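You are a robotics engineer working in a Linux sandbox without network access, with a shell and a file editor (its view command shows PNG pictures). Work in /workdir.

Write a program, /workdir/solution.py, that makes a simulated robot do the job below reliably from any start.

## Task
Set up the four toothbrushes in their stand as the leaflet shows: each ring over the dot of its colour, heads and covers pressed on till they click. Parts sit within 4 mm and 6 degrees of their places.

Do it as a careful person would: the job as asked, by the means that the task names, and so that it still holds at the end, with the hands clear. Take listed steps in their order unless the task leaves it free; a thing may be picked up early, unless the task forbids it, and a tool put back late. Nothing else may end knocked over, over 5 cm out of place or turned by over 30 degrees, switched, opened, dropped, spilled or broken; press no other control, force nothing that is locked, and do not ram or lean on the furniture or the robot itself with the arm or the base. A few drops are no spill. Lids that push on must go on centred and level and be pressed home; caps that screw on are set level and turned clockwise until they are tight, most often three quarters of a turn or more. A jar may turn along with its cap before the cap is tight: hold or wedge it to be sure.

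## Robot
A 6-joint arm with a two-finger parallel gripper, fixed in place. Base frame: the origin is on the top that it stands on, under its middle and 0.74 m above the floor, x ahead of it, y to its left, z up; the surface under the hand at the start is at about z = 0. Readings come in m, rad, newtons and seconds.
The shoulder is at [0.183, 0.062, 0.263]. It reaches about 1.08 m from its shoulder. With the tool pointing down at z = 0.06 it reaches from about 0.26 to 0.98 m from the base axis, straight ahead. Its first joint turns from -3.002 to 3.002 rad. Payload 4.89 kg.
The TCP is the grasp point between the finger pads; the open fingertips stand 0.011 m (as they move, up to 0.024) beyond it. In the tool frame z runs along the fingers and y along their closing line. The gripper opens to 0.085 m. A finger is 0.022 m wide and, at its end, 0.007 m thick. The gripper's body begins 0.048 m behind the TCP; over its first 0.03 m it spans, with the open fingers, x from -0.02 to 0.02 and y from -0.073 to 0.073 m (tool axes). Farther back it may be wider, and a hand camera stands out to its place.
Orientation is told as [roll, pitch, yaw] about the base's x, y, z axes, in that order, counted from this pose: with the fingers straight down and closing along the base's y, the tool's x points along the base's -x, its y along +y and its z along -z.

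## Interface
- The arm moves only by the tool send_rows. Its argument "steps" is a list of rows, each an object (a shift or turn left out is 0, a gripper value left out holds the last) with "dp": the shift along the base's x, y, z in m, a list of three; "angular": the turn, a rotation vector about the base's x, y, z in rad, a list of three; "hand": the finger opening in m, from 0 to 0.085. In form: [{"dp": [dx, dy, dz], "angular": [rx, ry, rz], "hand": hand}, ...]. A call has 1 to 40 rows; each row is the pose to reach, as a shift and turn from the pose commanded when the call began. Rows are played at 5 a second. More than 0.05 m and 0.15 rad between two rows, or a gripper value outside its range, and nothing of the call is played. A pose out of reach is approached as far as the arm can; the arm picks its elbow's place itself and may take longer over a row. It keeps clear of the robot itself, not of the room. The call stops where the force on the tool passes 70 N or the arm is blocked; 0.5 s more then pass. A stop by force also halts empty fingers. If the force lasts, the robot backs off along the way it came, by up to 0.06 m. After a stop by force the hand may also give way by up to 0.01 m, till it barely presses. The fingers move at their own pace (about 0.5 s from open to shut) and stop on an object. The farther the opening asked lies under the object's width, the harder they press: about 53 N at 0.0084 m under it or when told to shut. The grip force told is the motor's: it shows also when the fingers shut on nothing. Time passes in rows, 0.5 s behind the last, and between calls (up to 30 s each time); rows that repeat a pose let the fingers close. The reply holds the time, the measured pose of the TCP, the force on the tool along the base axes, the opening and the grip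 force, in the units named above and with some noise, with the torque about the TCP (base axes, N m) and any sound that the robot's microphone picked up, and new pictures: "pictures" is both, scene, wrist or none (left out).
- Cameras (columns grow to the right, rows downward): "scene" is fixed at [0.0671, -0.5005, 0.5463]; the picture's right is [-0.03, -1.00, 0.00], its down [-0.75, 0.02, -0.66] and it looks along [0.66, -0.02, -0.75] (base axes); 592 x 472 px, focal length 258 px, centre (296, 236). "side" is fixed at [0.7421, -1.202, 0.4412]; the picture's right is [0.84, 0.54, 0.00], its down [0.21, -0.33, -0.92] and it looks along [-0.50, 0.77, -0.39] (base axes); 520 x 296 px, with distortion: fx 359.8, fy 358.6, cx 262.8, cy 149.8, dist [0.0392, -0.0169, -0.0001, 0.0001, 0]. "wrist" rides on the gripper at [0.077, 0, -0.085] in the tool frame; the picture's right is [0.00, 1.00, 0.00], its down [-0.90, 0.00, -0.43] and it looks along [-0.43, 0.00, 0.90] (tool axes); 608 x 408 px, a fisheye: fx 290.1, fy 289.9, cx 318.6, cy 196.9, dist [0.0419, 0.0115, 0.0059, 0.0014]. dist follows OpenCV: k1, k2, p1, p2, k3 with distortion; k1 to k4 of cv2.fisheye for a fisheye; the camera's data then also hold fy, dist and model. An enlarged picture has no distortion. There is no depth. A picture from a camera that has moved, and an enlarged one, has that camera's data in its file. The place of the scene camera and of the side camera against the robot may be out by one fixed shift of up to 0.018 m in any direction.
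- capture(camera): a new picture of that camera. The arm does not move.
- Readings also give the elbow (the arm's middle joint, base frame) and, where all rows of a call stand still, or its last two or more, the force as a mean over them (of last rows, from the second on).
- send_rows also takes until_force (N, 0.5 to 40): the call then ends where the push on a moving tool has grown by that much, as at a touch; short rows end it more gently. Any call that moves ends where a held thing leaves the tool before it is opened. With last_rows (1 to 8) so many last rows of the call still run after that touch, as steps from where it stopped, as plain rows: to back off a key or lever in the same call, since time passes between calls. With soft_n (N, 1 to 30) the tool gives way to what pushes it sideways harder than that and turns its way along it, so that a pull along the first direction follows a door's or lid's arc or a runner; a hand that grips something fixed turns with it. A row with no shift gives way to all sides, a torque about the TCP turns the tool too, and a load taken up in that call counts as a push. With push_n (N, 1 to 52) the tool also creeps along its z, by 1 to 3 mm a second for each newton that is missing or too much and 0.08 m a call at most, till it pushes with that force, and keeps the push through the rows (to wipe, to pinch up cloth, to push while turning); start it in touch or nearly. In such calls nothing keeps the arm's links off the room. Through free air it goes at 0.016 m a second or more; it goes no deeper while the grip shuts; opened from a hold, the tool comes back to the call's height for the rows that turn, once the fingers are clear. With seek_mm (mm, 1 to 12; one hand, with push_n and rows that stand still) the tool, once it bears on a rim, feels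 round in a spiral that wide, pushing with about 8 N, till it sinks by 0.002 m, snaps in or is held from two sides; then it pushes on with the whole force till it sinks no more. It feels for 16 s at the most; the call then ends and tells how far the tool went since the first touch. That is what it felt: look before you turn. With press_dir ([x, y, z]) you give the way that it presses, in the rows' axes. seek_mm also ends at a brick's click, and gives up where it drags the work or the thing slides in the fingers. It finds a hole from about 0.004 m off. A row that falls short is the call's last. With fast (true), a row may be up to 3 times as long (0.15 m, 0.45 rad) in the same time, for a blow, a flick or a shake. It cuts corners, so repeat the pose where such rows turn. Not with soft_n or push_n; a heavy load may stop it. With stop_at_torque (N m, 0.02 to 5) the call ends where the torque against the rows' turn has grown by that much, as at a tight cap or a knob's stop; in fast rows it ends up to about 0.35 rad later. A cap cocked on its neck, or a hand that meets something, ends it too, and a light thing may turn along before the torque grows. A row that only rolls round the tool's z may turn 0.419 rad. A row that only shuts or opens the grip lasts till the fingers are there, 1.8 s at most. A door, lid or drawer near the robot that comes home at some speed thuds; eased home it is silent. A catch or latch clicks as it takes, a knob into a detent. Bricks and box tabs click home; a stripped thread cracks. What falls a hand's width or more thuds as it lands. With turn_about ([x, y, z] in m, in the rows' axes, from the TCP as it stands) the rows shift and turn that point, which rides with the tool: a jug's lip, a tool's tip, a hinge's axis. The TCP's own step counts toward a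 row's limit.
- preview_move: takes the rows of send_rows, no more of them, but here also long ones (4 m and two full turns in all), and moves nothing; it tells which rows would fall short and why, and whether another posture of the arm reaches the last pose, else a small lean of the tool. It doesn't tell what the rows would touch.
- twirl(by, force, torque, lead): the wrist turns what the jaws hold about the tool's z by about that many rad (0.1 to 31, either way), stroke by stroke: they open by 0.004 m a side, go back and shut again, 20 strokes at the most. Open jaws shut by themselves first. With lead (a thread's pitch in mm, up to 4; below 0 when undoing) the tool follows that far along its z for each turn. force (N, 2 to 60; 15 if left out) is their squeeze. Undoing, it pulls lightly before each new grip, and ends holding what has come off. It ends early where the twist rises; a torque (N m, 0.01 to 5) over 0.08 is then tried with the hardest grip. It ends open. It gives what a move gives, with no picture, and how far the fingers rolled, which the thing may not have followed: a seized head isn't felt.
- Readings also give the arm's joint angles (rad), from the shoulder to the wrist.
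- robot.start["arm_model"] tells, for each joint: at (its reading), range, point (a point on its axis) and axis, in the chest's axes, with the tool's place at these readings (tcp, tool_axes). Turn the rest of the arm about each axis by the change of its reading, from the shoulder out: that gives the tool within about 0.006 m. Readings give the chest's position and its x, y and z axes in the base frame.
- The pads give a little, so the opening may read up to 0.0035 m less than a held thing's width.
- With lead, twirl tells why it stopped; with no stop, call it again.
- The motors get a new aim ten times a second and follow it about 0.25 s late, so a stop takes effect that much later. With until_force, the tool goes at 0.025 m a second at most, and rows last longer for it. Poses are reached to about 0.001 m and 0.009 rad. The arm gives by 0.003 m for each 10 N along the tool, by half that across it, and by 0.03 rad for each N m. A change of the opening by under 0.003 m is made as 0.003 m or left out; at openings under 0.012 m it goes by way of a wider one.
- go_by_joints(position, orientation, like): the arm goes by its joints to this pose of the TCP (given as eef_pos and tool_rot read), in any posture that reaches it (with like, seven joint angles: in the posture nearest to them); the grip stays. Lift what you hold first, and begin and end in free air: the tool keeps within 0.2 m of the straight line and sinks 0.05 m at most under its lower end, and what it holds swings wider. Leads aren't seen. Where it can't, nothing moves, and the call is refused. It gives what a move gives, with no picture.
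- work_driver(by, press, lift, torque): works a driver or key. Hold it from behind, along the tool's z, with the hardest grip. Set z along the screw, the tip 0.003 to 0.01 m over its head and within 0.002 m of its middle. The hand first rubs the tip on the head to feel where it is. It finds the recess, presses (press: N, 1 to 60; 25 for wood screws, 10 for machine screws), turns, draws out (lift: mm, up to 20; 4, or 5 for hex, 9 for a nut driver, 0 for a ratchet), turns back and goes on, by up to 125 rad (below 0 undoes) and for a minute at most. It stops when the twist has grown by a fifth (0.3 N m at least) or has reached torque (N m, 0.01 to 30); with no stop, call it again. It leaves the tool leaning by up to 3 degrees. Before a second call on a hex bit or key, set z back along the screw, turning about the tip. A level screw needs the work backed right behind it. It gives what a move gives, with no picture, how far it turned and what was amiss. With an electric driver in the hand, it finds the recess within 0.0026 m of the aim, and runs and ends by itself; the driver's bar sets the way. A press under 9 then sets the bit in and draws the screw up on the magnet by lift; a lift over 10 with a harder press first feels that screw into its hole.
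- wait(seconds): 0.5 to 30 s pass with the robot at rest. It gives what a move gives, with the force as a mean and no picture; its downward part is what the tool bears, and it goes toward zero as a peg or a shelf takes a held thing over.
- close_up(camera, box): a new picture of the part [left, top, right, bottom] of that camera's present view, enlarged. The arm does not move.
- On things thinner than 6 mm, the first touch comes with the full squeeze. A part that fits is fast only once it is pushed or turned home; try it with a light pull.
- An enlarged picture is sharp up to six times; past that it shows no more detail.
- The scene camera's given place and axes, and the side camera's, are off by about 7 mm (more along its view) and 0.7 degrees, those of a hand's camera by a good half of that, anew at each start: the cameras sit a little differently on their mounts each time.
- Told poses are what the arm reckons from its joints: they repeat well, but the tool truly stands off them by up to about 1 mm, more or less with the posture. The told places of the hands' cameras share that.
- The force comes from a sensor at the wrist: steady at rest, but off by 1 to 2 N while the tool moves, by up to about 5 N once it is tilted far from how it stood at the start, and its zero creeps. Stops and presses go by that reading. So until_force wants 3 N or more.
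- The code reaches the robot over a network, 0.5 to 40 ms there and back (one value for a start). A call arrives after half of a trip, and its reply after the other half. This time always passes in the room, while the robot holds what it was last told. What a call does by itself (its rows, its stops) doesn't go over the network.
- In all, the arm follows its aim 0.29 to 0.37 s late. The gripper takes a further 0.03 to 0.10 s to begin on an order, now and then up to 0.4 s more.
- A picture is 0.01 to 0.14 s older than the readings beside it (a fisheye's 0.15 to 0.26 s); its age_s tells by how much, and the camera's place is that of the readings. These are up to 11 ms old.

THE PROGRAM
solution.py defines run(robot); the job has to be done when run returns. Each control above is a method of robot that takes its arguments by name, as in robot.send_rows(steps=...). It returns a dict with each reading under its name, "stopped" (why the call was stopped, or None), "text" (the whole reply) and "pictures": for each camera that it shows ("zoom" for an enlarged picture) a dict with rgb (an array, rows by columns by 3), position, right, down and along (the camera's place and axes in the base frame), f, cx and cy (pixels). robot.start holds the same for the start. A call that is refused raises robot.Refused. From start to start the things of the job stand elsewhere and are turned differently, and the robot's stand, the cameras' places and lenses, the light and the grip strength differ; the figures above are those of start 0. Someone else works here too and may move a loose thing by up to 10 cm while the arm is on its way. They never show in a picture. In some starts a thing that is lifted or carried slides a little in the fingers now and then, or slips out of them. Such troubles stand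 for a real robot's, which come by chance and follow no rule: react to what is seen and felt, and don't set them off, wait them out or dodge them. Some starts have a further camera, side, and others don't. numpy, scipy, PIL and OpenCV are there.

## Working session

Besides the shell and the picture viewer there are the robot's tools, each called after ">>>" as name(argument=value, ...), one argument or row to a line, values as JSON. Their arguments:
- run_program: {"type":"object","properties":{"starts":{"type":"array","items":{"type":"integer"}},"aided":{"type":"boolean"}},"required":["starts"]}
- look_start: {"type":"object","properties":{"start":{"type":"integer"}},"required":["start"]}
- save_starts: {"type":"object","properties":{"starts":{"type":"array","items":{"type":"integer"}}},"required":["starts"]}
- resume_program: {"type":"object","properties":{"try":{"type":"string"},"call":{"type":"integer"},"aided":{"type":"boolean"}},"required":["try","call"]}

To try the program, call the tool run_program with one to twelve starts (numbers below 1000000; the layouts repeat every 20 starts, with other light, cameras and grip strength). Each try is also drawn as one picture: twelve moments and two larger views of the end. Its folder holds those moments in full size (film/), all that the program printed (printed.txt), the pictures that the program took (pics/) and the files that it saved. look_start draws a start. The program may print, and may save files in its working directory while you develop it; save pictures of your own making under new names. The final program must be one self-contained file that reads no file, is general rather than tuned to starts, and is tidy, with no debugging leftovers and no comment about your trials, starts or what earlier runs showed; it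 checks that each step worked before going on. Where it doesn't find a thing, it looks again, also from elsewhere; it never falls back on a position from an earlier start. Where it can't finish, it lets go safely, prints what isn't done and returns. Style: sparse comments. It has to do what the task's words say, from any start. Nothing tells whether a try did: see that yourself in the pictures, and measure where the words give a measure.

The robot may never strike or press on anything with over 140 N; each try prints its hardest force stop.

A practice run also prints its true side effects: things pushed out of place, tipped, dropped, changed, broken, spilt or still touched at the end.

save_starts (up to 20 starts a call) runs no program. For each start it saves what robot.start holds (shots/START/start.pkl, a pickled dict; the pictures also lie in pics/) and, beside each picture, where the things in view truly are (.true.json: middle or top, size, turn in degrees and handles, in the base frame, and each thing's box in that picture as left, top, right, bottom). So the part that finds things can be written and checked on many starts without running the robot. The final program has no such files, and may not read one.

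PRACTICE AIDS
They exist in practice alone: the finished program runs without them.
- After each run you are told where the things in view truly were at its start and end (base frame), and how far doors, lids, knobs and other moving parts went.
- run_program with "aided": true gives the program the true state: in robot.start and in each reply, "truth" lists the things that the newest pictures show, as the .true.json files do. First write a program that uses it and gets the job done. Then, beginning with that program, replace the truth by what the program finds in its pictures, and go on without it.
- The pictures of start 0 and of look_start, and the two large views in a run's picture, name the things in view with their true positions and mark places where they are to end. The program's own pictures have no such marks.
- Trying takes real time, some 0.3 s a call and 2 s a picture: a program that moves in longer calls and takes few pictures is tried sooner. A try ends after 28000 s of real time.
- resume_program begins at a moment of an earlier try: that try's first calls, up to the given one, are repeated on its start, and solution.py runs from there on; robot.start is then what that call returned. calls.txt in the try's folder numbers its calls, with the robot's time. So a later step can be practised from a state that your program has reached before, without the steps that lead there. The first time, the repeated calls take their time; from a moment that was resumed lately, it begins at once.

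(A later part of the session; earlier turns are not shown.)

```bash
cd /workdir && sed -n 1,520p src/h_job.py
```

```text
# ---------------------------------------------------------------- what is known of the table

@dataclass(frozen=True)
class Kind:
    """How a part is held, put on and told in a picture. Lengths are in m."""
    width: float
    opening: float
    squeeze: float
    low: float  # the pads may bear from this height over its foot
    high: float  # to this one
    seat: float  # where its foot ends, over the handle's foot
    gate: float  # where its foot passes the way in
    slack: float  # it goes freely till it is this far over its seat
    tiers: tuple  # radius and top of each part of its hull
    good_fit: float  # shares of its outline that lie on edges
    least_fit: float
    lying_fit: float
    faced: bool = False
    clicks: bool = False
    bias: float = 0.0
    sway: float = 0.003

    @property
    def hand(self):
        """Points on the open hand, and on the fingertips once they have closed on the part."""
        closed = hand_points(self.width + 2 * MM)
        return np.vstack([hand_points(self.opening), closed[closed[:, 2] > 0.015]])


KINDS = {
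    'handle': Kind(width=0.0267, opening=0.037, squeeze=0.018, low=0.086, high=0.112, seat=0.0, gate=0.028,
                   slack=-0.004, tiers=((0.0136, 0.113), (0.0102, 0.118), (0.0055, 0.147)),
                   good_fit=0.52, least_fit=0.34, lying_fit=0.46, faced=True),
    'ring': Kind(width=0.0184, opening=0.028, squeeze=0.012, low=0.0012, high=0.009, seat=0.118, gate=0.127,
                 slack=-0.004, tiers=((0.0094, 0.009),), good_fit=0.58, least_fit=0.5, lying_fit=0.2),
    'head': Kind(width=0.013, opening=0.024, squeeze=0.0, low=0.008, high=0.023, seat=0.127, gate=0.147,
                 slack=0.014, tiers=((0.009, 0.066),), good_fit=0.52, least_fit=0.4, lying_fit=0.36,
                 faced=True, clicks=True, sway=0.015),
    'cover': Kind(width=0.0255, opening=0.040, squeeze=0.017, low=0.052, high=0.084, seat=0.112, gate=0.193,
                  slack=0.009, tiers=((0.013, 0.086),), good_fit=0.4, least_fit=0.26, lying_fit=0.3,
                  clicks=True, bias=0.0015),
}
STEPS = list(KINDS)


class Part:
    """`pose` is where the part was last seen, `place` the hole that it stands in or over."""

    def __init__(self, name, pose, colour=None):
        self.name, self.pose, self.colour = name, pose, colour
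        self.kind, self.shape = KINDS[name], SHAPES[name]
        self.place, self.fast, self.lost, self.face_unseen = None, False, False, name == 'handle'
        self.tries, self.bumps = 12, []

    @property
    def lying(self):
        return self.pose.tilt > 20 * DEG

    @property
    def middle(self):
        return self.pose.at(self.shape.length / 2)

    @property
    def way_out(self):
        """The shift that takes the fingers from their grip to clear above the part."""
        return max(0.04, self.shape.length - self.kind.low + 0.014) * (Z if self.lying else self.pose.R[:, 2])

    def faced(self, pose, view):
        """The pose, for a handle turned to where the view shows its button."""
        turned = see_button(pose, view) if self.name == 'handle' else None
        self.face_unseen &= turned is None
        return turned or pose

    def shyness(self, tool):
        """What speaks against a grip near those in which the hand met something."""
        return sum(30 * np.exp(-(apart(tool, bump) / 0.025) ** 2) for bump in self.bumps)

    def lose(self):
        self.lost, self.face_unseen = True, self.name == 'handle'

    def blocks(self):
        if not self.lying:
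            return [post(self.pose.at(top / 2), radius + top / 2 * self.pose.tilt, self.pose.p[2] + top)
                    for radius, top in self.kind.tiers]
        top = max(self.pose.p[2], self.pose.at(self.shape.length)[2]) + self.shape.radius
        return [Block(upright(self.middle, self.pose.heading), (self.shape.length / 2, self.shape.radius), MM, top)]

    def box(self, pose=None, margin=0.0):
        r, length = self.shape.radius + margin, self.shape.length
        return (pose or self.pose)(list(itertools.product((-r, r), (-r, r), (-margin / 2, length + margin / 2))))


class Table:
    """The things on the table. The robot's hand and what it holds are the Job's business."""

    def __init__(self):
        self.stand, self.dots = None, None
        self.trays, self.fixtures, self.parts = [], [], []
        self.held = None

    def resting(self, but=None):
        return [part for part in self.parts if not part.lost and part is not self.held and part is not but]

    def member(self, name, place):
        return next((part for part in self.parts if part.name == name and part.place == place), None)

    def is_on(self, name, place):
        part = self.member(name, place)
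        return bool(part) and not part.lost and part is not self.held and part.fast == part.kind.clicks

    def is_ready(self, name, place):
        return all(self.is_on(earlier, place) for earlier in STEPS[:STEPS.index(name)])

    def home(self, part, place):
        return self.stand @ upright(HOLES[place] + Z * part.kind.seat)

    def is_over(self, part, place):
        return np.linalg.norm((part.pose.p - self.home(part, place).p)[:2]) < 0.02

    def bodies(self, but=None):
        """The parts' hulls. A lost part may still be on its brush."""
        return [block for part in self.parts if part is not self.held and part is not but
                and (part.place is not None or not part.lost) for block in part.blocks()]

    def is_taken(self, part, pose):
        """Whether another part is known to be where the pose would put this one."""
        return clearance(pose.at(part.shape.length / 2)[None], self.bodies(part)) < 0

    def floors(self):
        stand = [Block(self.stand, STAND_HALF, 0.01, STAND.length)] if self.stand else []
        return stand + [Block(tray, TRAY_HALF, 0.014, TRAY_FLOOR) for tray in self.trays]

    def floor(self, points):
        return np.max([block.top * (block.beside(points) < 0) for block in self.floors()], 0)

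    def blocks(self, but=None):
        found = self.floors() + self.fixtures + self.bodies(but)
        found += [Block(tray, TRAY_HALF, 0.014, TRAY_RIM, TRAY_WALL) for tray in self.trays]
        if self.trays:
            found += [post(self.trays[0](slot), 0.017, CUP_TOP) for slot in BACK_ROW]
            found += [post(self.trays[1](slot), 0.003, 0.02) for slot in FRONT_ROW]
        return found

    def fence(self, trays, otherwise):
        """Until their contents are known, trays count as tall. The leaflet stands behind them."""
        places = np.array([tray.p for tray in trays] or [otherwise])
        back = places[:, 0].min() - TRAY_HALF[0] - 0.13
        self.fixtures = [Block(upright((back - 0.3, places[:, 1].mean(), 0)), (0.3, 0.7), 0.01, 0.295)]
        self.fixtures += [Block(tray, TRAY_HALF + 0.02, 0.01, 0.155) for tray in trays]

    def furnish(self, handles, heads):
        """Notes the two trays, the parts in their slots, and the tub at the end of the row."""
        self.trays = [handles, heads]
        self.fence(self.trays, handles.p)
        outward = np.sign(handles.inverse()(heads.p)[1]) * -Y
        self.fixtures[1:] = [Block(handles @ upright(outward * 0.29 - X * 0.1), (0.16, 0.13), 0.01, 0.1)]
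        self.parts = [Part(name, tray @ upright(slot)) for name, tray, row in
                      (('handle', handles, BACK_ROW), ('head', heads, FRONT_ROW), ('cover', heads, BACK_ROW))
                      for slot in row]
        for colour in self.dots:
            self.parts.append(Part('ring', handles @ upright(0.06 * X), colour))
            self.parts[-1].lose()

    def move(self, poses):
        """The stand and the trays are now at these poses; what stood in them has gone along."""
        for part in self.resting():
            for block, pose in zip(self.floors(), poses):
                if block.beside(part.pose.p) < 0:
                    part.pose = pose @ block.place.inverse() @ part.pose
                    break
        self.stand, *self.trays = poses

    def walls(self, part):
        """What stands up from the floor near the part."""
        return [block for block in self.blocks(part)
                if block.beside(part.middle) < 0.3 and block.top > self.floor(part.middle) + MM]

    def low_room(self, tools, part, hand):
        """The clearance of the hand at each of the tool poses, close over the floor by the part."""
        walls = self.walls(part)
        points, body = np.array([tool(hand) for tool in tools]), hand[:, 2] < -0.04
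        above = points[..., 2] - self.floor(points)
        room = np.minimum(clearance(points[:, ~body], walls), clearance(points[:, body], walls) - 0.008)
        return np.where((above.min(1) < MM) | (above[:, body].min(1) < 0.01), -0.02, room)

    def room(self, tools, part, pose):
        """The clearance of the open hand at each of the tool poses, taken round the standing part at that pose."""
        near = [block for block in self.blocks(part) if block.top > pose.p[2] + part.kind.low - MM
                and block.beside(pose.p) < 0.2
                and (block.beside(pose.p) > 0 or block.top > pose.at(part.kind.high)[2])]
        hand = part.kind.hand
        return clearance(np.array([tool(hand) for tool in tools]), near)

    def free_spots(self, near):
        """Bare places on the top, along the row of trays, the best first."""
        a, b = (tray.p for tray in self.trays)
        spots = combine(a + (b - a) * np.linspace(-0.1, 1.1, 19)[:, None], np.arange(-0.06, 0.19, 0.03)[:, None] * X)
        room = np.min([block.beside(spots) for block in self.blocks()], 0)
        order = np.argsort(0.05 * np.linalg.norm(spots - near, axis=1) - np.minimum(room, 0.08))
        return spots[order][room[order] > 0.03]


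# ---------------------------------------------------------------- moving about and looking

class Scout(Table):
    def __init__(self, robot):
        super().__init__()
        self.robot, self.arm, self.in_hand, self.wary = robot, Arm(robot), None, False

    def hull(self):
        hand = hand_points(self.arm.opening)
        return np.vstack([hand, body_points(self.held.shape, self.in_hand)]) if self.held else hand

    def others(self, but=None):
        """What may hide a thing from the camera."""
        held = [(self.held.shape, self.arm.tool @ self.in_hand)] if self.held else []
        return held + [(part.shape, part.pose) for part in self.resting(but)]

    def route(self, goal, joints):
        """Poses from here to over the goal, clear of all that is known, turning where the arm has room."""
        arm = self.arm
        start, end = tool_angles(arm.tool.R), tool_angles(goal.R)
        swing = joints[0] - joints[5] - arm.joints[0] + arm.joints[5]
        end[0] = start[0] + swing + wrap(end[0] - start[0] - swing)
        sweep = np.abs(end - start).sum()
        hub = (arm.tool.p + goal.p) / 2
        if sweep > 0.4:
            out = (hub - arm.pivots[0]) * (1, 1, 0)
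            hub = hub - out + unit(out) * np.clip(np.linalg.norm(out), 0.42, 0.7)
        line = np.vstack([np.linspace(arm.tool.p, hub, 50, endpoint=False), np.linspace(hub, goal.p, 51)])
        radius = np.linalg.norm((line[1:] - arm.pivots[0])[:, :2], axis=1)
        turns = np.clip(np.minimum(radius - 0.36, 0.76 - radius), 1e-3, 0.04)
        turns /= turns.sum()
        effort = np.maximum(np.linalg.norm(np.diff(line, axis=0), axis=1) / 0.04, turns * sweep / 0.135) + 1e-6
        table = np.c_[line, start + np.r_[0, np.cumsum(turns)][:, None] * (end - start)]
        rows = interp1d(np.r_[0, np.cumsum(effort)], table.T, fill_value='extrapolate')(
            np.linspace(0, effort.sum(), int(effort.sum()) + 2)).T
        poses, hull = [Pose(row[:3], tool_axes(*row[3:])) for row in rows], self.hull()
        unknown = [post(hub, 2, TALLEST)] if any(part.lost for part in self.parts) else []
        rise = rise_needed(np.array([pose(hull) for pose in poses]), self.blocks() + unknown, 0.018)
        heights = rows[:, 2] + np.maximum(rise + (0.02 if self.held else 0.011), 0)
        needed = np.pad(np.where(rise > -0.03, heights, 0), 2, 'edge')
        heights = np.maximum(heights, np.lib.stride_tricks.sliding_window_view(needed, 5).max(1))
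        heights = np.minimum(np.maximum.accumulate(heights), np.maximum.accumulate(heights[::-1])[::-1])
        poses = [Pose([*pose.p[:2], z], pose.R) for pose, z in zip(poses, heights)]
        return poses[:1] * (2 if heights[0] > arm.tool.p[2] + 0.002 else 0) + poses[1:] + poses[-1:]

    def travel(self, goal):
        """Once something has gone wrong, the hand feels its way down."""
        arm, joints = self.arm, self.arm.solve(goal)
        if apart(goal, arm.tool) < 0.006 and arm.follow([goal], hold=0):
            return
        for attempt in range(0 if joints is None else 3):
            if attempt == 2 and self.stand:
                arm.unwind(self.stand.p)
            route = self.route(goal, joints)
            if self.wary and route[-1].p[2] > goal.p[2] + 0.008:
                there = arm.follow(route, step=0.045, hold=0) and arm.follow([goal], step=0.01, hold=1, until_force=8)
            else:
                there = arm.follow(route + [goal], step=0.045, hold=1)
            if there:
                return
            if arm.stopped:
                raise Trouble('the hand met something on its way')
        raise Trouble('the arm could not get there')

    def go_up(self):
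        """Straight up, over anything that may stand where it is not known to."""
        rise = TALLEST + 0.01 - self.arm.tool(self.hull())[:, 2].min()
        if rise > 0:
            self.arm.follow([self.arm.tool.shifted(Z * rise)], hold=0)

    def look_at(self, point, distance, yaw, lean=15 * DEG):
        """Points the wrist camera at the place, from as near that direction as the arm allows."""
        if not self.held:
            self.arm.opening = 0.085
        choices = itertools.product(np.arange(-6, 6) * np.pi / 6, (0, -0.4, 0.3, -0.7), (0, 0.05, 0.12))
        hull, blocks = self.hull(), self.blocks()
        for off, tip, back in sorted(choices, key=lambda c: abs(c[0]) + 3 * abs(c[1]) + 20 * c[2]):
            axes = tool_axes(yaw + off, lean + tip)
            eye = Pose((0, 0, 0), axes) @ self.arm.eye_in_tool
            goal = Pose(point - (distance + back) * eye.R @ unit(np.array([0, -0.15, 1])) - eye.p, axes)
            if clearance(goal(hull), blocks) > 0.015 and self.arm.reaches(goal):
                return self.travel(goal)
        raise Trouble('the arm could not look there')

    def overview(self, point, yaw=0.0, enlarged=None):
        """A picture from over the place or, where the arm cannot get there, from where it is."""
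        with suppress(Trouble):
            self.look_at(point, 0.32, yaw)
        return self.arm.picture(enlarged)

    def fixed_views(self):
        return [View(self.robot.capture(camera=name)['pictures'][name])
                for name in ('scene', 'side') if name in self.robot.start['pictures']]

    def guesses(self, shape):
        """Rough places of the stand or the trays: first from the start's picture, then from new ones."""
        for _, pose in find_slabs(View(self.robot.start['pictures']['scene']), shape, 1 if shape is STAND else 2):
            yield pose
        for views in (lambda: [self.arm.picture()], self.fixed_views):
            found = sorted((slab for view in views() for slab in find_slabs(view, shape, 3)), key=lambda s: -s[0])
            yield from (pose for merit, pose in found if merit > 0.45 and self.arm.within_reach(pose.p))

    def survey(self):
        scene = View(self.robot.start['pictures']['scene'])
        for tries_left in (2, 1, 0):
            self.fence([pose for _, pose in find_slabs(scene, TRAY, 2)], self.robot.start['eef_pos'])
            try:
                self.find_stand()
                self.calibrate()
                self.furnish(*self.find_trays())
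                return self.find_rings()
            except Trouble:
                self.go_up()
                if not tries_left:
                    raise

    def find_stand(self):
        for guess in self.guesses(STAND):
            view = self.overview(guess.at(STAND.length), self.arm.easy_yaw(guess.p))
            fits = [fit_dots(start, view, 0.024, 6 * DEG) for start in [guess] + [s for _, s in find_slabs(view, STAND, 1)]]
            pose, share = max(fits, key=lambda fit: fit[1])
            pose, dots = read_dots(pose, view)
            if share > 0.45 and dots:
                self.stand, self.dots = upright(pose.p * (1, 1, 0), pose.yaw), dots
                return
        raise Trouble('the stand was not found')

    def calibrate(self):
        """Looks at the stand's dots from several sides to learn how the wrist camera really sits."""
        arm, sightings = self.arm, []
        middle = arm.easy_yaw(self.stand.p)
        for off, lean, distance in ((0, 0, 0.2), (100, 5, 0.24), (50, 40, 0.26), (-50, -15, 0.29), (-110, 20, 0.26)):
            self.look_at(self.stand.at(STAND.length), distance, middle + off * DEG, lean * DEG)
            view = arm.picture(self.stand(DOTS.reshape(-1, 3) * (1.5, 1.25, 1)))
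            pose, share = fit_dots(self.stand, view, 0.02, 3 * DEG)
            if share < 0.5:
                raise Trouble('the stand did not stay in place')
            sightings.append((view, view.project(pose(DOTS.reshape(-1, 3)))))
            arm.mount, self.stand = calibrate(sightings, self.stand)

    def fit_slab(self, shape, guess, view):
        """The stand or a tray at or near the guess, or None."""
        starts = [pose.spun(np.pi * (np.cos(pose.yaw - guess.yaw) < 0)).shifted(Z * guess.p[2])
                  for _, pose in find_slabs(view, shape, 2) if np.linalg.norm(pose.p - guess.p) < 0.14]
        pose, share = max((fit_level(shape, start, view, 0.02, 4.5 * DEG) for start in [guess] + starts),
                          key=lambda fit: fit[1])
        return pose if share > 0.25 else None

    def find_trays(self):
        found = {}
        for guess in self.guesses(TRAY):
            if any(np.linalg.norm(guess.p - tray.p) < 0.12 for tray in found.values()):
                continue
            tray = self.fit_slab(TRAY, guess, self.overview(guess.p))
            if not tray:
                continue
            view = self.arm.picture(tray(np.vstack(TRAY.lines)))
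            tray, _ = fit_level(TRAY, tray, view, 0.003, 1.2 * DEG, step=0.5 * MM)
            scores = [(sum(search(SHAPES[name], [side @ upright(slot)], lattice(2 * MM, MM), [view], MM)[1] for slot in row),
                       name, side) for name, row in (('handle', BACK_ROW), ('head', FRONT_ROW))
                      for side in (tray, tray.spun(np.pi))]
            _, name, side = max(scores, key=lambda score: score[0])
            found[name] = side
            if len(found) == 2:
                return found['handle'], found['head']
        raise Trouble('the two trays were not found')

    def review(self):
        """Looks whether the stand, a tray or a loose ring has been moved."""
        poses = []
        for shape, old in zip((STAND, TRAY, TRAY), (self.stand, *self.trays)):
            new = self.fit_slab(shape, old, self.overview(old.at(shape.length)))
            poses.append(new if new and apart(new, old) > 0.004 else old)
        self.move(poses)
        self.find_rings()

    def find_rings(self):
        """Finds the rings that lie on or near the handles' tray."""
        middle = self.trays[0](0.06 * X)
        rings = [part for part in self.parts if part.name == 'ring' and part.place is None and part is not self.held
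                 and np.linalg.norm((part.pose.p - middle)[:2]) < 0.16]
        for ring in rings:
            ring.lost = True
        views = self.loose_things(middle, 0.16) if rings else []
        for ring in rings:
            for pose in self.candidates(ring, views, middle, lying=False)[:1]:
                ring.pose, ring.lost = pose, False

    def is_open(self, point):
        """Whether the point is on the open top round the trays."""
        ahead, aside, _ = point - (self.trays[0].p + self.trays[1].p) / 2
        fenced = any(block.beside(point) < 0 for block in self.fixtures)
        return abs(ahead) < 0.4 and abs(aside) < 0.7 and self.arm.within_reach(point) and not fenced

    def loose_things(self, middle, reach):
        """Two views of the place, in which the fingers and what is accounted for do not count."""
        views = []
        for side in sorted((1, -1), key=lambda side: side * (middle - self.arm.tool.p)[1]):
            view = self.overview(middle + side * 0.07 * Y, enlarged=middle + lattice(reach, reach))
            hand = hand_points(view.opening)
            for finger in (1, -1):
                view.overlook(view.tool(hand[(finger * hand[:, 1] > 0.03) & (hand[:, 2] > -0.06) & (hand[:, 0] < 0.03)]))
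            for part in self.resting():
                view.overlook(body_points(part.shape, part.pose))
            for dot in self.stand(np.vstack([DOTS, SIDE_DOTS]).reshape(-1, 3)):
                view.overlook(dot + lattice(3 * MM, 3 * MM, np.eye(3)))
            for tray, (outer, inner) in itertools.product(self.trays, zip(TRAY.lines[:4], TRAY.lines[4:])):
                view.overlook(tray(np.vstack([outer, inner])))
                view.overlook(tray(outer * (1, 1, 0)))
                view.overlook(tray(inner * (1, 1, TRAY_FLOOR / TRAY_RIM)))
            views.append(view)
        return views

    def candidates(self, part, views, middle, lying):
        """Poses in which the pictures may show the part, standing or lying, the likeliest first."""
        shape = STEM if part.name == 'head' else part.shape
        if part.name == 'ring':
            spots = [blob for view in views for blob in ring_blobs(view, middle, 0.2, self.dots[part.colour])]
            reach, step = 0.012, MM
        else:
            spots, reach, step = middle + lattice(0.1, 0.05), 0.025, (2 if lying else 1) * MM
        poses = [upright((0, 0, 0), yaw) @ laid(shape) for yaw in np.arange(72) * 5 * DEG] if lying else [Pose()]
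        found = []
        for spot in np.reshape(spots, (-1, 3)) * (1, 1, 0):
            shifts = lattice(reach, step)
            shifts[:, 2] = self.floor(spot + shifts)
            found.append(search(shape, [pose.shifted(spot) for pose in poses], shifts, views, 0.6 * step))
        spread = (0.01, 0.01, 0.003, 0.1, 0.1, 0.1) if lying else (0.01, 0.01, 1e-4, 0.003, 0.003, 1e-4)
        fits = [refine(shape, pose, views, spread) for pose, _ in sorted(found, key=lambda fit: -fit[1])[:8]]
        return [pose for pose, share in sorted(fits, key=lambda fit: -fit[1])
                if share > 0.2 and self.is_open(pose.at(shape.length / 2)) and not self.is_taken(part, pose)]

    def search_for(self, part, place):
        """Looks for a lost part: on the brush, where it was, and then farther and farther round."""
        last = part.pose
        self.go_up()
        if self.is_over(part, place):
            if self.examine(part, self.home(part, place), place):
                return
        elif self.examine(part, last if part.lying else upright([*last.p[:2], self.floor(last.p)], last.yaw)):
            return
        spots = [spot for spot in last.p * (1, 1, 0) + lattice(0.8, 0.2) if self.is_open(spot)]
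        for spot in sorted(spots, key=lambda spot: np.linalg.norm(spot - last.p)):
            views = self.loose_things(spot, 0.14)
            for lying in (False, True):
                if any(self.examine(part, pose) for pose in self.candidates(part, views, spot, lying)[:2]):
                    return
        part.pose, part.place, part.fast = last, None, False
        raise Missing('it was not found')

    def examine(self, part, pose, place=None):
        """Looks from two sides whether the lost part is at that pose."""
        part.pose, part.place, part.lost = pose, place, False
        with suppress(Trouble):
            seen = self.locate_lying(part) if part.lying else self.locate_twice(part)
            if seen and (place is not None or not self.is_taken(part, part.pose)):
                part.fast = part.fast and place is not None
                return True
        part.lose()
        self.go_up()
        return False

    def locate(self, part, yaw=None):
        """Looks closely at a standing part, from here or from that side; corrects its pose if it is there."""
        if yaw is not None:
            try:
                self.look_at(part.middle, 0.22, yaw, -10 * DEG)
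            except Trouble:
                return False
        view = self.arm.picture(part.box(margin=0.008))
        others, start, fits = self.others(part), upright(part.pose.p, part.pose.yaw), []
        shifts, sway = lattice(8 * MM, 0.7 * MM), part.kind.sway
        spread = [0.01, 0.01, 1e-4, sway, sway, 0.3 if part.kind.faced else 1e-4]
        if part.place is not None and part.name != 'handle':
            start.p[:2] = self.member('handle', part.place).pose.p[:2]
            shifts = combine(lattice(1.4 * MM, 0.7 * MM), lattice(9 * MM, MM, [Z]))
            spread[:3] = 0.0005, 0.0005, 0.01
        trials = [([start], shifts, spread, 1.0)]
        if part.name == 'head':
            trials.append(([start.spun(a) for a in np.arange(-180, 180, 8) * DEG], shifts, spread, 1.0))
        if part.place is None and part.name != 'ring':
            trials.append(([start.swung(start.p, lean) for lean in lattice(12 * DEG, 1.5 * DEG)],
                           lattice(4 * MM, 0.7 * MM), [*spread[:3], 0.03, 0.03, spread[5]], 0.8))
        for poses, shifts, spread, trust in trials:
            pose, _ = search(part.shape, poses, shifts, [view], 0.5 * MM, others)
            pose, share = refine(part.shape, best_spin(part.shape, pose, [view], 16 * DEG), [view], spread,
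                                 Pose(start.p, pose.R), others=others)
            fits.append((pose, share * trust))
            if share > part.kind.good_fit:
                break
        pose, share = max(fits, key=lambda fit: fit[1])
        if share < part.kind.least_fit or part.colour and ring_colour(pose, view, self.dots) != part.colour:
            return False
        pose = part.faced(pose, view)
        part.pose = pose if pose.tilt > 2 * DEG else upright(pose.p, pose.yaw)
        return True

    def locate_twice(self, part):
        """Whether looks from two sides agree on a standing part."""
        if not self.locate(part, 0.5):
            return False
        first = part.middle
        return self.locate(part, -1.2) and np.linalg.norm(part.middle - first) < 0.004

    def locate_lying(self, part):
        views = []
        for side in (1, -1):
            self.look_at(part.middle, 0.24, part.pose.heading + side * 1.0, -10 * DEG)
            views.append(self.arm.picture(part.box(margin=0.02)))
        pose, share = fit_lying(part.shape, part.pose, views, self.others(part))
        if share < part.kind.lying_fit or part.colour and ring_colour(pose, views[0], self.dots) != part.colour:
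            return False
        part.pose = pose
        return True

    def confirm(self, part):
```

```bash
cd /workdir && sed -n 520,1030p src/h_job.py
```

```text
    def confirm(self, part):
        """Makes sure that the part is where it should be, if need be from another side."""
        yaw = tool_angles(self.arm.tool.R)[0]
        if not (self.locate_lying(part) if part.lying else self.locate(part) or self.locate(part, yaw + 1)):
            part.lose()
            raise Trouble('it is not where it was')
        self.find_face(part)

    def find_face(self, part):
        """Looks at a standing handle from side after side till its button has shown."""
        for side in (0, 2, -2, 1, -1, 3):
            if part.face_unseen and not part.lying:
                self.locate(part, part.pose.yaw + np.pi + side)


# ---------------------------------------------------------------- the job

class Job(Scout):
    def __init__(self, robot):
        super().__init__(robot)
        self.faults = {}

    # taking a part

    def plan_grip(self, part, goal):
        """The best way to hold a standing part, as the tool's pose in the part's frame."""
        kind, tip = part.kind, finger_tip(part.kind.width)
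        line = np.linspace(kind.low, kind.high, 12)[:, None] * Z
        grips, costs = [], []
        for azimuth, lean, offset in itertools.product(np.arange(24) * 15 * DEG, np.radians([0, 12, -12, 22, -22, 32, -32]),
                                                       np.arange(-12, 13, 3) * MM):
            axes = tool_axes(azimuth, lean)
            end = turn(Z * azimuth)[:, 0] * offset + Z * (kind.low + 0.011 * abs(np.sin(lean)))
            grip = Pose(end - axes[:, 2] * tip, axes)
            x, _, z = grip.inverse()(line).T
            touch = (np.abs(x) < 0.0085) & (z < tip + 1e-6) & (z > tip - 0.036)
            on_button = part.name == 'handle' and abs(np.sin(azimuth)) > 0.75
            if touch.mean() > 0.55 and not on_button:
                grips.append(grip)
                costs.append(abs(lean) * 6 + 4 * (1 - touch.mean()) + 250 * abs(x[touch].mean())
                             + (2 if kind.faced else 0.3) * np.cos(azimuth) + part.shyness(part.pose @ grip))
        room = self.room([part.pose @ grip for grip in grips], part, part.pose)
        if kind.faced:
            room = np.minimum(room, self.room([goal @ grip for grip in grips], part, goal))
        for i in np.argsort(np.array(costs) + (np.maximum(0.008 - room, 0) / 0.0025) ** 2):
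            tool = part.pose @ grips[i]
            there = [goal.shifted(Z * z) @ grips[i] for z in (0, 0.06)] if kind.faced else []
            if room[i] > 0.5 * MM and self.arm.reaches(*there, tool.shifted(part.way_out), tool):
                return grips[i]
        raise HemmedIn('there is no way to take hold of it')

    def hover(self, part, tool):
        self.arm.opening = part.kind.opening
        self.travel(tool.shifted(part.way_out))

    def grasp(self, part, tool):
        arm = self.arm
        self.hover(part, tool)
        if not arm.follow([tool], step=0.005, hold=1, until_force=5):
            part.bumps.append(tool)
            raise Trouble('the fingers met something on the way down')
        arm.grip(part.kind.squeeze)
        if abs(arm.width - part.kind.width) > 0.003:
            arm.grip(part.kind.opening)
            raise Trouble('the fingers did not close on it')
        self.held, self.in_hand = part, arm.tool.inverse() @ part.pose
        self.in_hand.p[1] = 0

    def pick(self, part, goal):
        for _ in range(3):
            grip, before = self.plan_grip(part, goal), part.pose
            self.hover(part, part.pose @ grip)
            self.confirm(part)
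            if apart(part.pose, before) < 0.003:
                break
        self.grasp(part, part.pose @ grip)

    def see_held(self, view):
        """Measures how the part now sits in the fingers; tells by how much it has moved, if that shows."""
        part, tool = self.held, self.arm.tool
        before = tool @ self.in_hand
        frame = np.array([np.cross(tool.R[:, 1], before.R[:, 2]), tool.R[:, 1], before.R[:, 2]]).T
        spread = (0.002, 0.001, 0.002, 0.01, 0.02, 0.2 if part.kind.faced else 1e-4)
        across = lattice(1.5 * MM, 0.5 * MM, frame.T[1:2])
        fits = []
        for tilt, reach, slide in ((0, 2, 0), (0, 4, 14), *((tilt, 3, 8) for tilt in (3, -3, 7, -7, 12, -12))):
            shifts = combine(across, lattice(reach * MM, 0.6 * MM, frame.T[:1]), lattice(slide * MM, 2 * MM, frame.T[2:]))
            pose, _ = search(part.shape, [before.swung(tool.at(0.012), tool.R[:, 1] * tilt * DEG)], shifts, [view], 0.5 * MM)
            fits.append(refine(part.shape, best_spin(part.shape, pose, [view], 48 * DEG), [view], spread, frame=frame))
            if fits[-1][1] > part.kind.good_fit:
                break
        pose, share = max(fits, key=lambda fit: fit[1])
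        if share < part.kind.least_fit:
            return None
        pose = part.faced(pose, view)
        self.in_hand = tool.inverse() @ pose
        return apart(pose, before)

    def release(self):
        arm, part, held = self.arm, self.held, self.arm.tool @ self.in_hand
        part.pose, part.face_unseen, self.held = held, part.name == 'handle', None
        if not part.lying:
            part.pose = upright(held.p, held.yaw)
            if part.place is None:
                part.pose.p[2] = self.floor(held.p)
            elif part.fast or not part.kind.clicks:
                part.pose.p[2] = self.home(part, part.place).p[2]
        arm.grip(part.kind.opening)
        arm.follow([arm.tool.shifted(part.way_out)], step=0.02, hold=1)

    # standing up what has fallen

    def links_clear(self, tool):
        """Whether the arm can lean the tool like that with its wrist clear of everything."""
        joints = self.arm.solve(tool)
        if joints is None or not self.arm.reaches(tool.shifted(0.2 * Z), tool):
            return False
        pivots = self.arm.chain(joints)[2]
        links = np.linspace(pivots[2:5], pivots[3:6], 8).reshape(-1, 3)
        return links[:, 2].min() > 0.07 and clearance(links, self.blocks()) > 0.058

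    def plan_rescue(self, part):
        """A grip on a lying part, and whether it leaves the hand over the top once the part is upright."""
        kind, pose, tip = part.kind, part.pose, finger_tip(part.kind.width)
        hand, closed = hand_points(kind.opening), hand_points(kind.width)
        heights = np.linspace(min(0.01, kind.high / 3), min(0.075, kind.high - MM), 7)
        tools, costs, stands = [], [], []
        for lean, roll, side, height, depth in itertools.product(
                np.radians([-40, -20, 0, 12, 22, 30, 38, 46, 56]), np.radians([0, 12, -12, 24, -24]), (1, -1),
                heights, np.minimum([0.011, 0.007, 0.004], part.shape.radius - 2 * MM)):
            level = tool_axes(pose.heading + np.pi * (side < 0), side * lean)
            axes = turn(pose.R[:, 2] * roll) @ level
            corner = pose.at(height) + depth * unit(axes[:, 2] - axes[:, 2] @ pose.R[:, 2] * pose.R[:, 2])
            tools.append(Pose(corner - axes @ (-np.sign(side * lean) * 0.011, 0, tip), axes))
            drop = max(0.0, 2 * MM - pose.inverse()(tools[-1](closed))[:, 2].min())
            stands.append(lean > 0.3 and drop < 0.012)
            costs.append(2 * abs(roll) + abs(lean - 0.7) - 300 * depth + 20 * abs(height - part.shape.length / 2)
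                         + (drop / MM if stands[-1] else 25) + part.shyness(tools[-1]))
        points = np.array([(pose.inverse() @ tool)(hand) for tool in tools])
        room = np.minimum(self.low_room(tools, part, kind.hand), clearance(points, Part(part.name, Pose()).blocks()))
        for i in np.argsort(costs + (np.maximum(0.005 - room, 0) / 0.0015) ** 2):
            if room[i] > 0.5 * MM and self.links_clear(tools[i]):
                return tools[i], stands[i]
        raise HemmedIn('there is no way to take hold of it')

    def stand_up(self, part):
        """Where the hand has no room to stand a lying part up at once, it first lays it down elsewhere."""
        for _ in range(3):
            tool, stands = self.plan_rescue(part)
            self.go_up()
            self.travel(tool.shifted(0.2 * Z))
            self.grasp(part, tool)
            self.park(stands)
            if stands:
                return
            self.confirm(part)
        raise Trouble('it could not be stood up')

    def open_spots(self, part):
        """Shifts that take a part along the floor to where the hand has more room, the best first."""
        pose, kind = part.pose, part.kind
        axis = np.linspace(pose.p, pose.at(part.shape.length), 24)
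        paths = np.array([np.arange(17)[:, None] * 0.005 * turn(Z * a)[:, 0] for a in np.arange(24) * 15 * DEG])
        gaps = np.min([wall.beside(axis + paths[:, :, None]) for wall in self.walls(part)], (0, 3), initial=1)
        free = np.minimum.accumulate(gaps, 1) > min(gaps[0, 0], part.shape.radius) - MM
        shifts = paths[:, 1:][free[:, 1:]]
        ends = pose.at((kind.low + kind.high) / 2 if part.lying else 0) * (1, 1, 0) + shifts
        ends[:, 2] = self.floor(ends) + 0.004
        yaws = pose.heading + np.arange(0, 360, 180 if part.lying else 45) * DEG
        tools = [Pose(end - axes[:, 2] * finger_tip(kind.opening), axes) for end in ends
                 for axes in [tool_axes(yaw, 0, roll) for yaw in yaws for roll in (0, 0.1, -0.1)]]
        room = self.low_room(tools, part, kind.hand).reshape(len(ends), -1).max(1) if tools else np.zeros(0)
        return shifts[np.argsort(0.05 * np.linalg.norm(shifts, axis=1) - np.minimum(room, 0.006))]

    def plan_drag(self, part):
        """A pose in which the shut fingertips bear on the part, and a stroke that draws it into the open.
        A lying part rolls under the fingertips by half of what they move across it."""
        crests, axis = [part.pose.at(part.shape.length)], part.pose.R[:, 2]
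        if part.lying:
            crests = [part.pose.at(part.kind.high * t) + Z * part.shape.radius for t in (0.2, 0.55, 0.9)]
        tilts = np.radians([0, 14, -14, 28, -28])
        for shift in self.open_spots(part)[:12:3]:
            across = (shift - shift @ axis * axis) * part.lying
            share = min(1.0, 0.012 / (np.linalg.norm(across) + 1e-9))
            stroke, lead = (shift + across) * share, across * share / 2
            tools, costs = [], []
            for yaw, lean, roll, crest in itertools.product(np.arange(8) * np.pi / 4, tilts, tilts, crests):
                axes = tool_axes(part.pose.heading + yaw, lean, roll)
                tools.append(Pose(crest - lead - finger_tip(0) * axes[:, 2], axes))
                costs.append(8 * (abs(lean) + abs(roll)) + 300 * abs(lead @ axes[:, 1]) + part.shyness(tools[-1]))
            room = np.min([self.low_room([tool.shifted(stroke * t) for tool in tools], part, hand_points(0))
                           for t in (0, 0.5, 1)], 0)
            for i in np.argsort(costs + (np.maximum(0.005 - room, 0) / 0.0015) ** 2):
                if room[i] > MM and self.links_clear(tools[i]):
                    return tools[i], stroke
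        raise Trouble('there is no way to get at it')

    def drag(self, part):
        """Draws a part that cannot be gripped away from what hems it in."""
        arm, lightly = self.arm, {'push_n': 4, 'press_dir': [0, 0, -1]}
        tool, stroke = self.plan_drag(part)
        part.bumps.append(tool)
        self.go_up()
        arm.opening = 0.0
        self.travel(tool.shifted(0.2 * Z))
        arm.follow([tool.shifted(0.06 * Z)], hold=0)
        if arm.follow([tool.shifted(0.008 * Z)], step=0.005, hold=0, until_force=5):
            arm.follow([arm.tool], hold=8, **lightly)
            arm.follow([arm.tool.shifted(stroke)], step=0.003, **lightly)
        part.pose = part.pose.shifted(stroke / 2)
        part.lose()

    def parking(self, spot, yaw, stands):
        """The tool's pose that has the held part standing or lying on the spot."""
        part, fingers = self.held, self.in_hand.R[2]
        rest = Pose() if stands else laid(part.shape).spun(-np.arctan2(fingers[1], fingers[0]))
        tool = upright(spot, yaw) @ rest @ self.in_hand.inverse()
        return tool.shifted(Z * max(0.0, MM - tool(hand_points(part.kind.width))[:, 2].min()))

    def can_stand_up(self, part, pose):
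        part.pose = pose
        with suppress(HemmedIn):
            return self.plan_rescue(part)[1]

    def park(self, stands=True):
        """Puts the held part on a bare spot and lets go of it."""
        arm, part = self.arm, self.held
        self.go_up()
        hull = np.vstack([hand_points(part.kind.opening), body_points(part.shape, self.in_hand)])
        blocks = self.blocks()
        yaws = sorted(np.arange(12) * np.pi / 6, key=lambda a: apart(self.parking(X, a, stands), Pose(X, arm.tool.R)))
        for spot, yaw in itertools.product(self.free_spots(arm.tool.p), yaws):
            tool = self.parking(spot, yaw, stands)
            if (clearance(tool(hull), blocks) > 0.015 and self.links_clear(tool)
                    and (stands or self.can_stand_up(part, tool @ self.in_hand))):
                break
        else:
            raise Trouble('there is no room to put it down')
        self.travel(tool.shifted(0.2 * Z))
        arm.follow([tool.shifted(0.03 * Z)])
        if stands:
            self.see_held(arm.picture(part.box(arm.tool @ self.in_hand)))
            tool = self.parking(spot, (arm.tool @ self.in_hand).yaw, stands)
        arm.follow([tool.shifted(0.012 * Z)])
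        arm.follow([tool.shifted(-0.004 * Z)], step=0.002, until_force=3)
        part.place = None
        self.release()
        self.go_up()

    # putting a part on

    def best_turn(self, part, goal):
        """How far the goal must turn for the hand's sake; a round part goes on with the camera in front."""
        spins = np.arange(-18, 18) * 10 * DEG
        tools = [goal.spun(a) @ self.in_hand.inverse() for a in spins]
        room = self.room(tools, part, goal)
        if part.kind.faced:
            costs = np.abs(spins) + 10 * (room < 2 * MM)
        else:
            facing = np.cos([tool_angles(tool.R)[0] - self.stand.yaw for tool in tools])
            costs = (np.maximum(0.012 - room, 0) / 0.003) ** 2 + facing
        for i in np.argsort(costs):
            if self.arm.reaches(tools[i].shifted(Z * (part.kind.gate - part.kind.seat + 0.03)), tools[i]):
                return spins[i]
        raise Trouble('its place is out of reach')

    def see_target(self, part, place, view):
        """Where the part's way in truly is, as a shift from where it should be."""
        if part.name == 'handle':
            pose, share = fit_level(STAND, self.stand, view, 0.006, 1.5 * DEG, self.others())
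            if share < 0.4:
                raise Trouble('the stand is not where it was')
            return (pose(HOLES[place]) - self.stand(HOLES[place])) * (1, 1, 0)
        below = self.member('head' if part.name == 'cover' else 'handle', place)
        others, start = self.others(below), self.home(below, place)
        start = upright([*below.pose.p[:2], start.p[2]], below.pose.yaw)
        pose, _ = search(below.shape, [start], lattice(4 * MM, 0.5 * MM), [view], 0.4 * MM, others)
        spread = (0.002, 0.002, 1e-4, below.kind.sway, below.kind.sway, 0.05)
        pose, share = refine(below.shape, pose, [view], spread, others=others)
        if share < below.kind.least_fit:
            raise Trouble('the brush is not where it was')
        return (pose.at(part.kind.gate - below.kind.seat) - self.stand(HOLES[place])) * (1, 1, 0)

    def carry(self, part, place):
        """Brings the part over its place and measures both. Returns the pose that it is to take."""
        arm, kind, home = self.arm, part.kind, self.home(part, place)
        goal = home.spun(self.best_turn(part, home))
        for higher in (0, 0.006, 0.012, 0.003):
            self.travel(goal.shifted(Z * (kind.gate - kind.seat + 0.028 + higher)) @ self.in_hand.inverse())
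            if arm.width < kind.width - 0.004:
                raise Dropped('it slipped out of the fingers')
            below = self.stand(DOTS[place]) if part.name == 'handle' else part.box(goal.shifted(-0.015 * Z))
            view = arm.picture(np.vstack([part.box(arm.tool @ self.in_hand), below]))
            moved = self.see_held(view)
            off = self.see_target(part, place, view)
            if moved is not None and moved < 0.003:
                break
            if kind.faced:
                goal = home.spun(self.best_turn(part, home))
        return goal.shifted(off)

    def height(self, goal):
        return (self.arm.tool @ self.in_hand).p[2] - goal.p[2]

    def enter(self, part, goal):
        """Lowers the part through its way in; tells whether it went. A cover keeps off the bristles at first."""
        arm, kind = self.arm, part.kind
        bias = self.stand.R[:, 0] * kind.bias
        above = goal.shifted(bias + Z * (kind.gate - kind.seat + 2 * MM)) @ self.in_hand.inverse()
        arm.follow([above], step=0.02, hold=1)
        arm.settle(above, self.in_hand.p)
        free = arm.force[2]
        arm.shift(-6 * MM * Z)
        if arm.force[2] - free < 3:
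            arm.follow([arm.tool.shifted(Z * (kind.slack - self.height(goal)) - bias)], step=0.003, hold=1, until_force=5)
            if self.height(goal) < max(kind.slack, -0.002) + 0.0045:
                return True
        arm.follow([above], step=0.02, hold=0)
        return False

    def put(self, part, place):
        """Where the part meets an edge, the robot looks again and feels round for the way in."""
        circle = np.array([(np.cos(a), np.sin(a), 0) for a in np.arange(6) * np.pi / 3]) * MM
        part.place = None
        self.arm.follow([self.arm.tool.shifted(part.way_out)], step=0.015, hold=1)
        for offsets in ([0], [0, *circle], [0, *2 * circle]):
            goal = self.carry(part, place)
            if any(self.enter(part, goal.shifted(off)) for off in offsets):
                part.place = place
                return
        raise Trouble('it would not go in')

    def twist(self, angle):
        """Turns the held part about its axis, as far towards that angle as the hand can follow; tells how far."""
        part, held = self.held, self.arm.tool @ self.in_hand
        tools = [held.spun(a) @ self.in_hand.inverse() for a in np.linspace(0, angle, int(abs(angle) / 0.1) + 2)[1:]]
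        free = [room > MM and self.arm.solve(tool) is not None for tool, room in zip(tools, self.room(tools, part, held))]
        tools = tools[:(free + [False]).index(False)]
        if tools:
            self.arm.follow(tools, hold=1)
        return wrap((self.arm.tool @ self.in_hand).yaw - held.yaw)

    def face(self, part):
        """Turns the part on its place to face the front; tells whether it does."""
        for _ in range(3):
            self.see_held(self.arm.picture(part.box(self.arm.tool @ self.in_hand)))
            angle = wrap(self.stand.yaw - (self.arm.tool @ self.in_hand).yaw)
            if abs(angle) > DEG:
                self.twist(angle)
            if abs(angle) < 3 * DEG:
                return True
        return False

    def press(self, part):
        arm, home = self.arm, self.home(part, part.place)
        free, clicks = arm.force[2], arm.clicks
        while arm.force[2] - free < (10 if arm.clicks > clicks else 52) and self.height(home) > -0.007:
            arm.shift(-4 * MM * Z)
        part.fast = arm.clicks > clicks
        arm.send([Pose([*arm.aim.p[:2], arm.tool.p[2]], arm.aim.R)] * 2)

    def tamp(self, ring, place):
        """Pushes a ring that hangs askew on its handle down onto its seat."""
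        arm, home = self.arm, self.member('handle', place).pose @ upright(Z * ring.kind.seat)
        arm.opening = 0.0145
        self.in_hand = Pose(Z * (ring.shape.length + finger_tip(arm.opening)), DOWN).inverse()
        tool = home.spun(self.best_turn(ring, home)) @ self.in_hand.inverse()
        self.travel(tool.shifted(0.04 * Z))
        arm.follow([tool], step=0.002, hold=0, until_force=6)
        ring.lose()

    # checking

    def misturns(self, place):
        """How far the handle, and the head once it is fast, face away from the front."""
        parts = [self.member(name, place) for name in ('handle', 'head')]
        return [wrap(part.pose.yaw - self.stand.yaw) for part in parts if part and part.fast == part.kind.clicks]

    def check_handle(self, place, side=None):
        """Measures the handle anew; a head that is fast has turned with it."""
        handle, head = self.member('handle', place), self.member('head', place)
        before, handle.face_unseen = handle.pose.yaw, True
        seen = self.locate(handle, side)
        self.find_face(handle)
        if head and head.fast:
            head.pose = head.pose.spun(handle.pose.yaw - before)
        for part in self.parts:
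            if not seen and handle.face_unseen and part.place == place:
                part.lose()

    def sits_right(self, part):
        """Whether the part is home; the topmost part of a brush also answers for the way it faces."""
        if part.place is None or not self.is_on(part.name, part.place):
            return False
        turns = self.misturns(part.place)
        straight = abs(np.mean(turns)) < 2.5 * DEG and np.abs(turns).max() < 5.5 * DEG
        covered = any(self.is_on(name, part.place) and KINDS[name].clicks for name in STEPS[STEPS.index(part.name) + 1:])
        home = np.linalg.norm(part.pose.p - self.home(part, part.place).p) < 3.5 * MM
        return covered or home and (straight or part.name == 'ring')

    # the whole

    def choose(self, name, place):
        """The part that is on that brush already, else a fallen one, else the nearest."""
        colour = list(self.dots)[place]
        free = [part for part in self.parts
                if part.name == name and part.place is None and part.colour in (None, colour) and part.tries > 0]
        return self.member(name, place) or min(free, default=None, key=lambda part: (
            not (part.lost or part.lying), np.linalg.norm(part.pose.p - self.stand.p)))

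    def fit_on(self, part, place):
        if part.name == 'ring' and self.is_over(part, place) and not self.member('head', place):
            self.tamp(part, place)
        if part.lost:
            self.search_for(part, place)
            if part.place is not None and (part.name == 'ring' or self.sits_right(part)):
                return
        elif part.lying:
            self.confirm(part)
        if part.lying:
            self.stand_up(part)
        self.pick(part, self.home(part, place))
        if part.fast:
            turned = self.twist(-np.mean(self.misturns(place)))
            for other in (self.member('handle', place), self.member('head', place)):
                other.pose = other.pose.spun(turned)
        else:
            if part.place is None:
                self.put(part, place)
            if (not part.kind.faced or self.face(part)) and part.kind.clicks:
                self.press(part)
        self.release()
        if part.name != 'handle':
            self.check_handle(place)
        self.confirm(part)

    def recover(self, part, place, trouble):
        """Leaves the hand empty and high, and looks what has changed."""
        self.wary = True
        if self.held and isinstance(trouble, Dropped):
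            part.pose, self.held = self.arm.tool @ self.in_hand, None
            part.lose()
            self.arm.grip(part.kind.opening)
        elif self.held and part.place is not None:
            self.release()
        elif isinstance(trouble, HemmedIn) and (part.lying or part.name == 'ring'):
            self.drag(part)
        self.go_up()
        self.review()
        if self.held:
            self.park()
        if part.name != 'handle' and self.is_on('handle', place):
            self.check_handle(place, self.stand.yaw + np.pi)

    def install(self, part, place):
        """Works on one part of one brush till it sits right or its tries are used up."""
        trouble = None
        while trouble or part.tries > 0 and self.is_ready(part.name, place) and not self.sits_right(part):
            try:
                if trouble:
                    self.recover(part, place, trouble)
                    trouble = None
                else:
                    part.tries -= 1
                    self.fit_on(part, place)
            except Trouble as error:
                part.tries -= 5 if isinstance(error, Missing) else bool(trouble)
                trouble = self.faults[part.name, place] = error
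                if part.tries < -8:
                    raise

    def build(self, place, names):
        for name in names:
            if part := self.choose(name, place):
                self.install(part, place)

    def work(self):
        """Each step of the leaflet is done on all four brushes, after a check of the steps before it."""
        self.survey()
        for step, place in itertools.product(range(len(STEPS)), range(4)):
            self.build(place, STEPS[:step + 1])
        for place in range(4):
            if self.is_on('handle', place):
                self.check_handle(place, self.stand.yaw + np.pi)
            self.build(place, STEPS)
        self.overview(self.stand.at(0.15))

    def give_up(self):
        """Sets down what the hand still holds, and lifts the hand."""
        with suppress(Trouble):
            if self.held:
                self.arm.follow([self.arm.tool.shifted(-self.arm.tool.p[2] * Z)], step=0.005, until_force=4)
                self.release()
        self.go_up()

    def report(self):
        for (place, colour), name in itertools.product(enumerate(self.dots or ()), STEPS):
            part = self.member(name, place)
            if not (part and self.sits_right(part)):
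                otherwise = 'it does not sit right' if part else 'it was not put on'
                print(f'The {name} of the {colour} brush is not done: {self.faults.get((name, place), otherwise)}.')


def run(robot):
    job = Job(robot)
    try:
        job.work()
    except Trouble as trouble:
        print(f'The job is not finished: {trouble}.')
        job.give_up()
    job.report()
```

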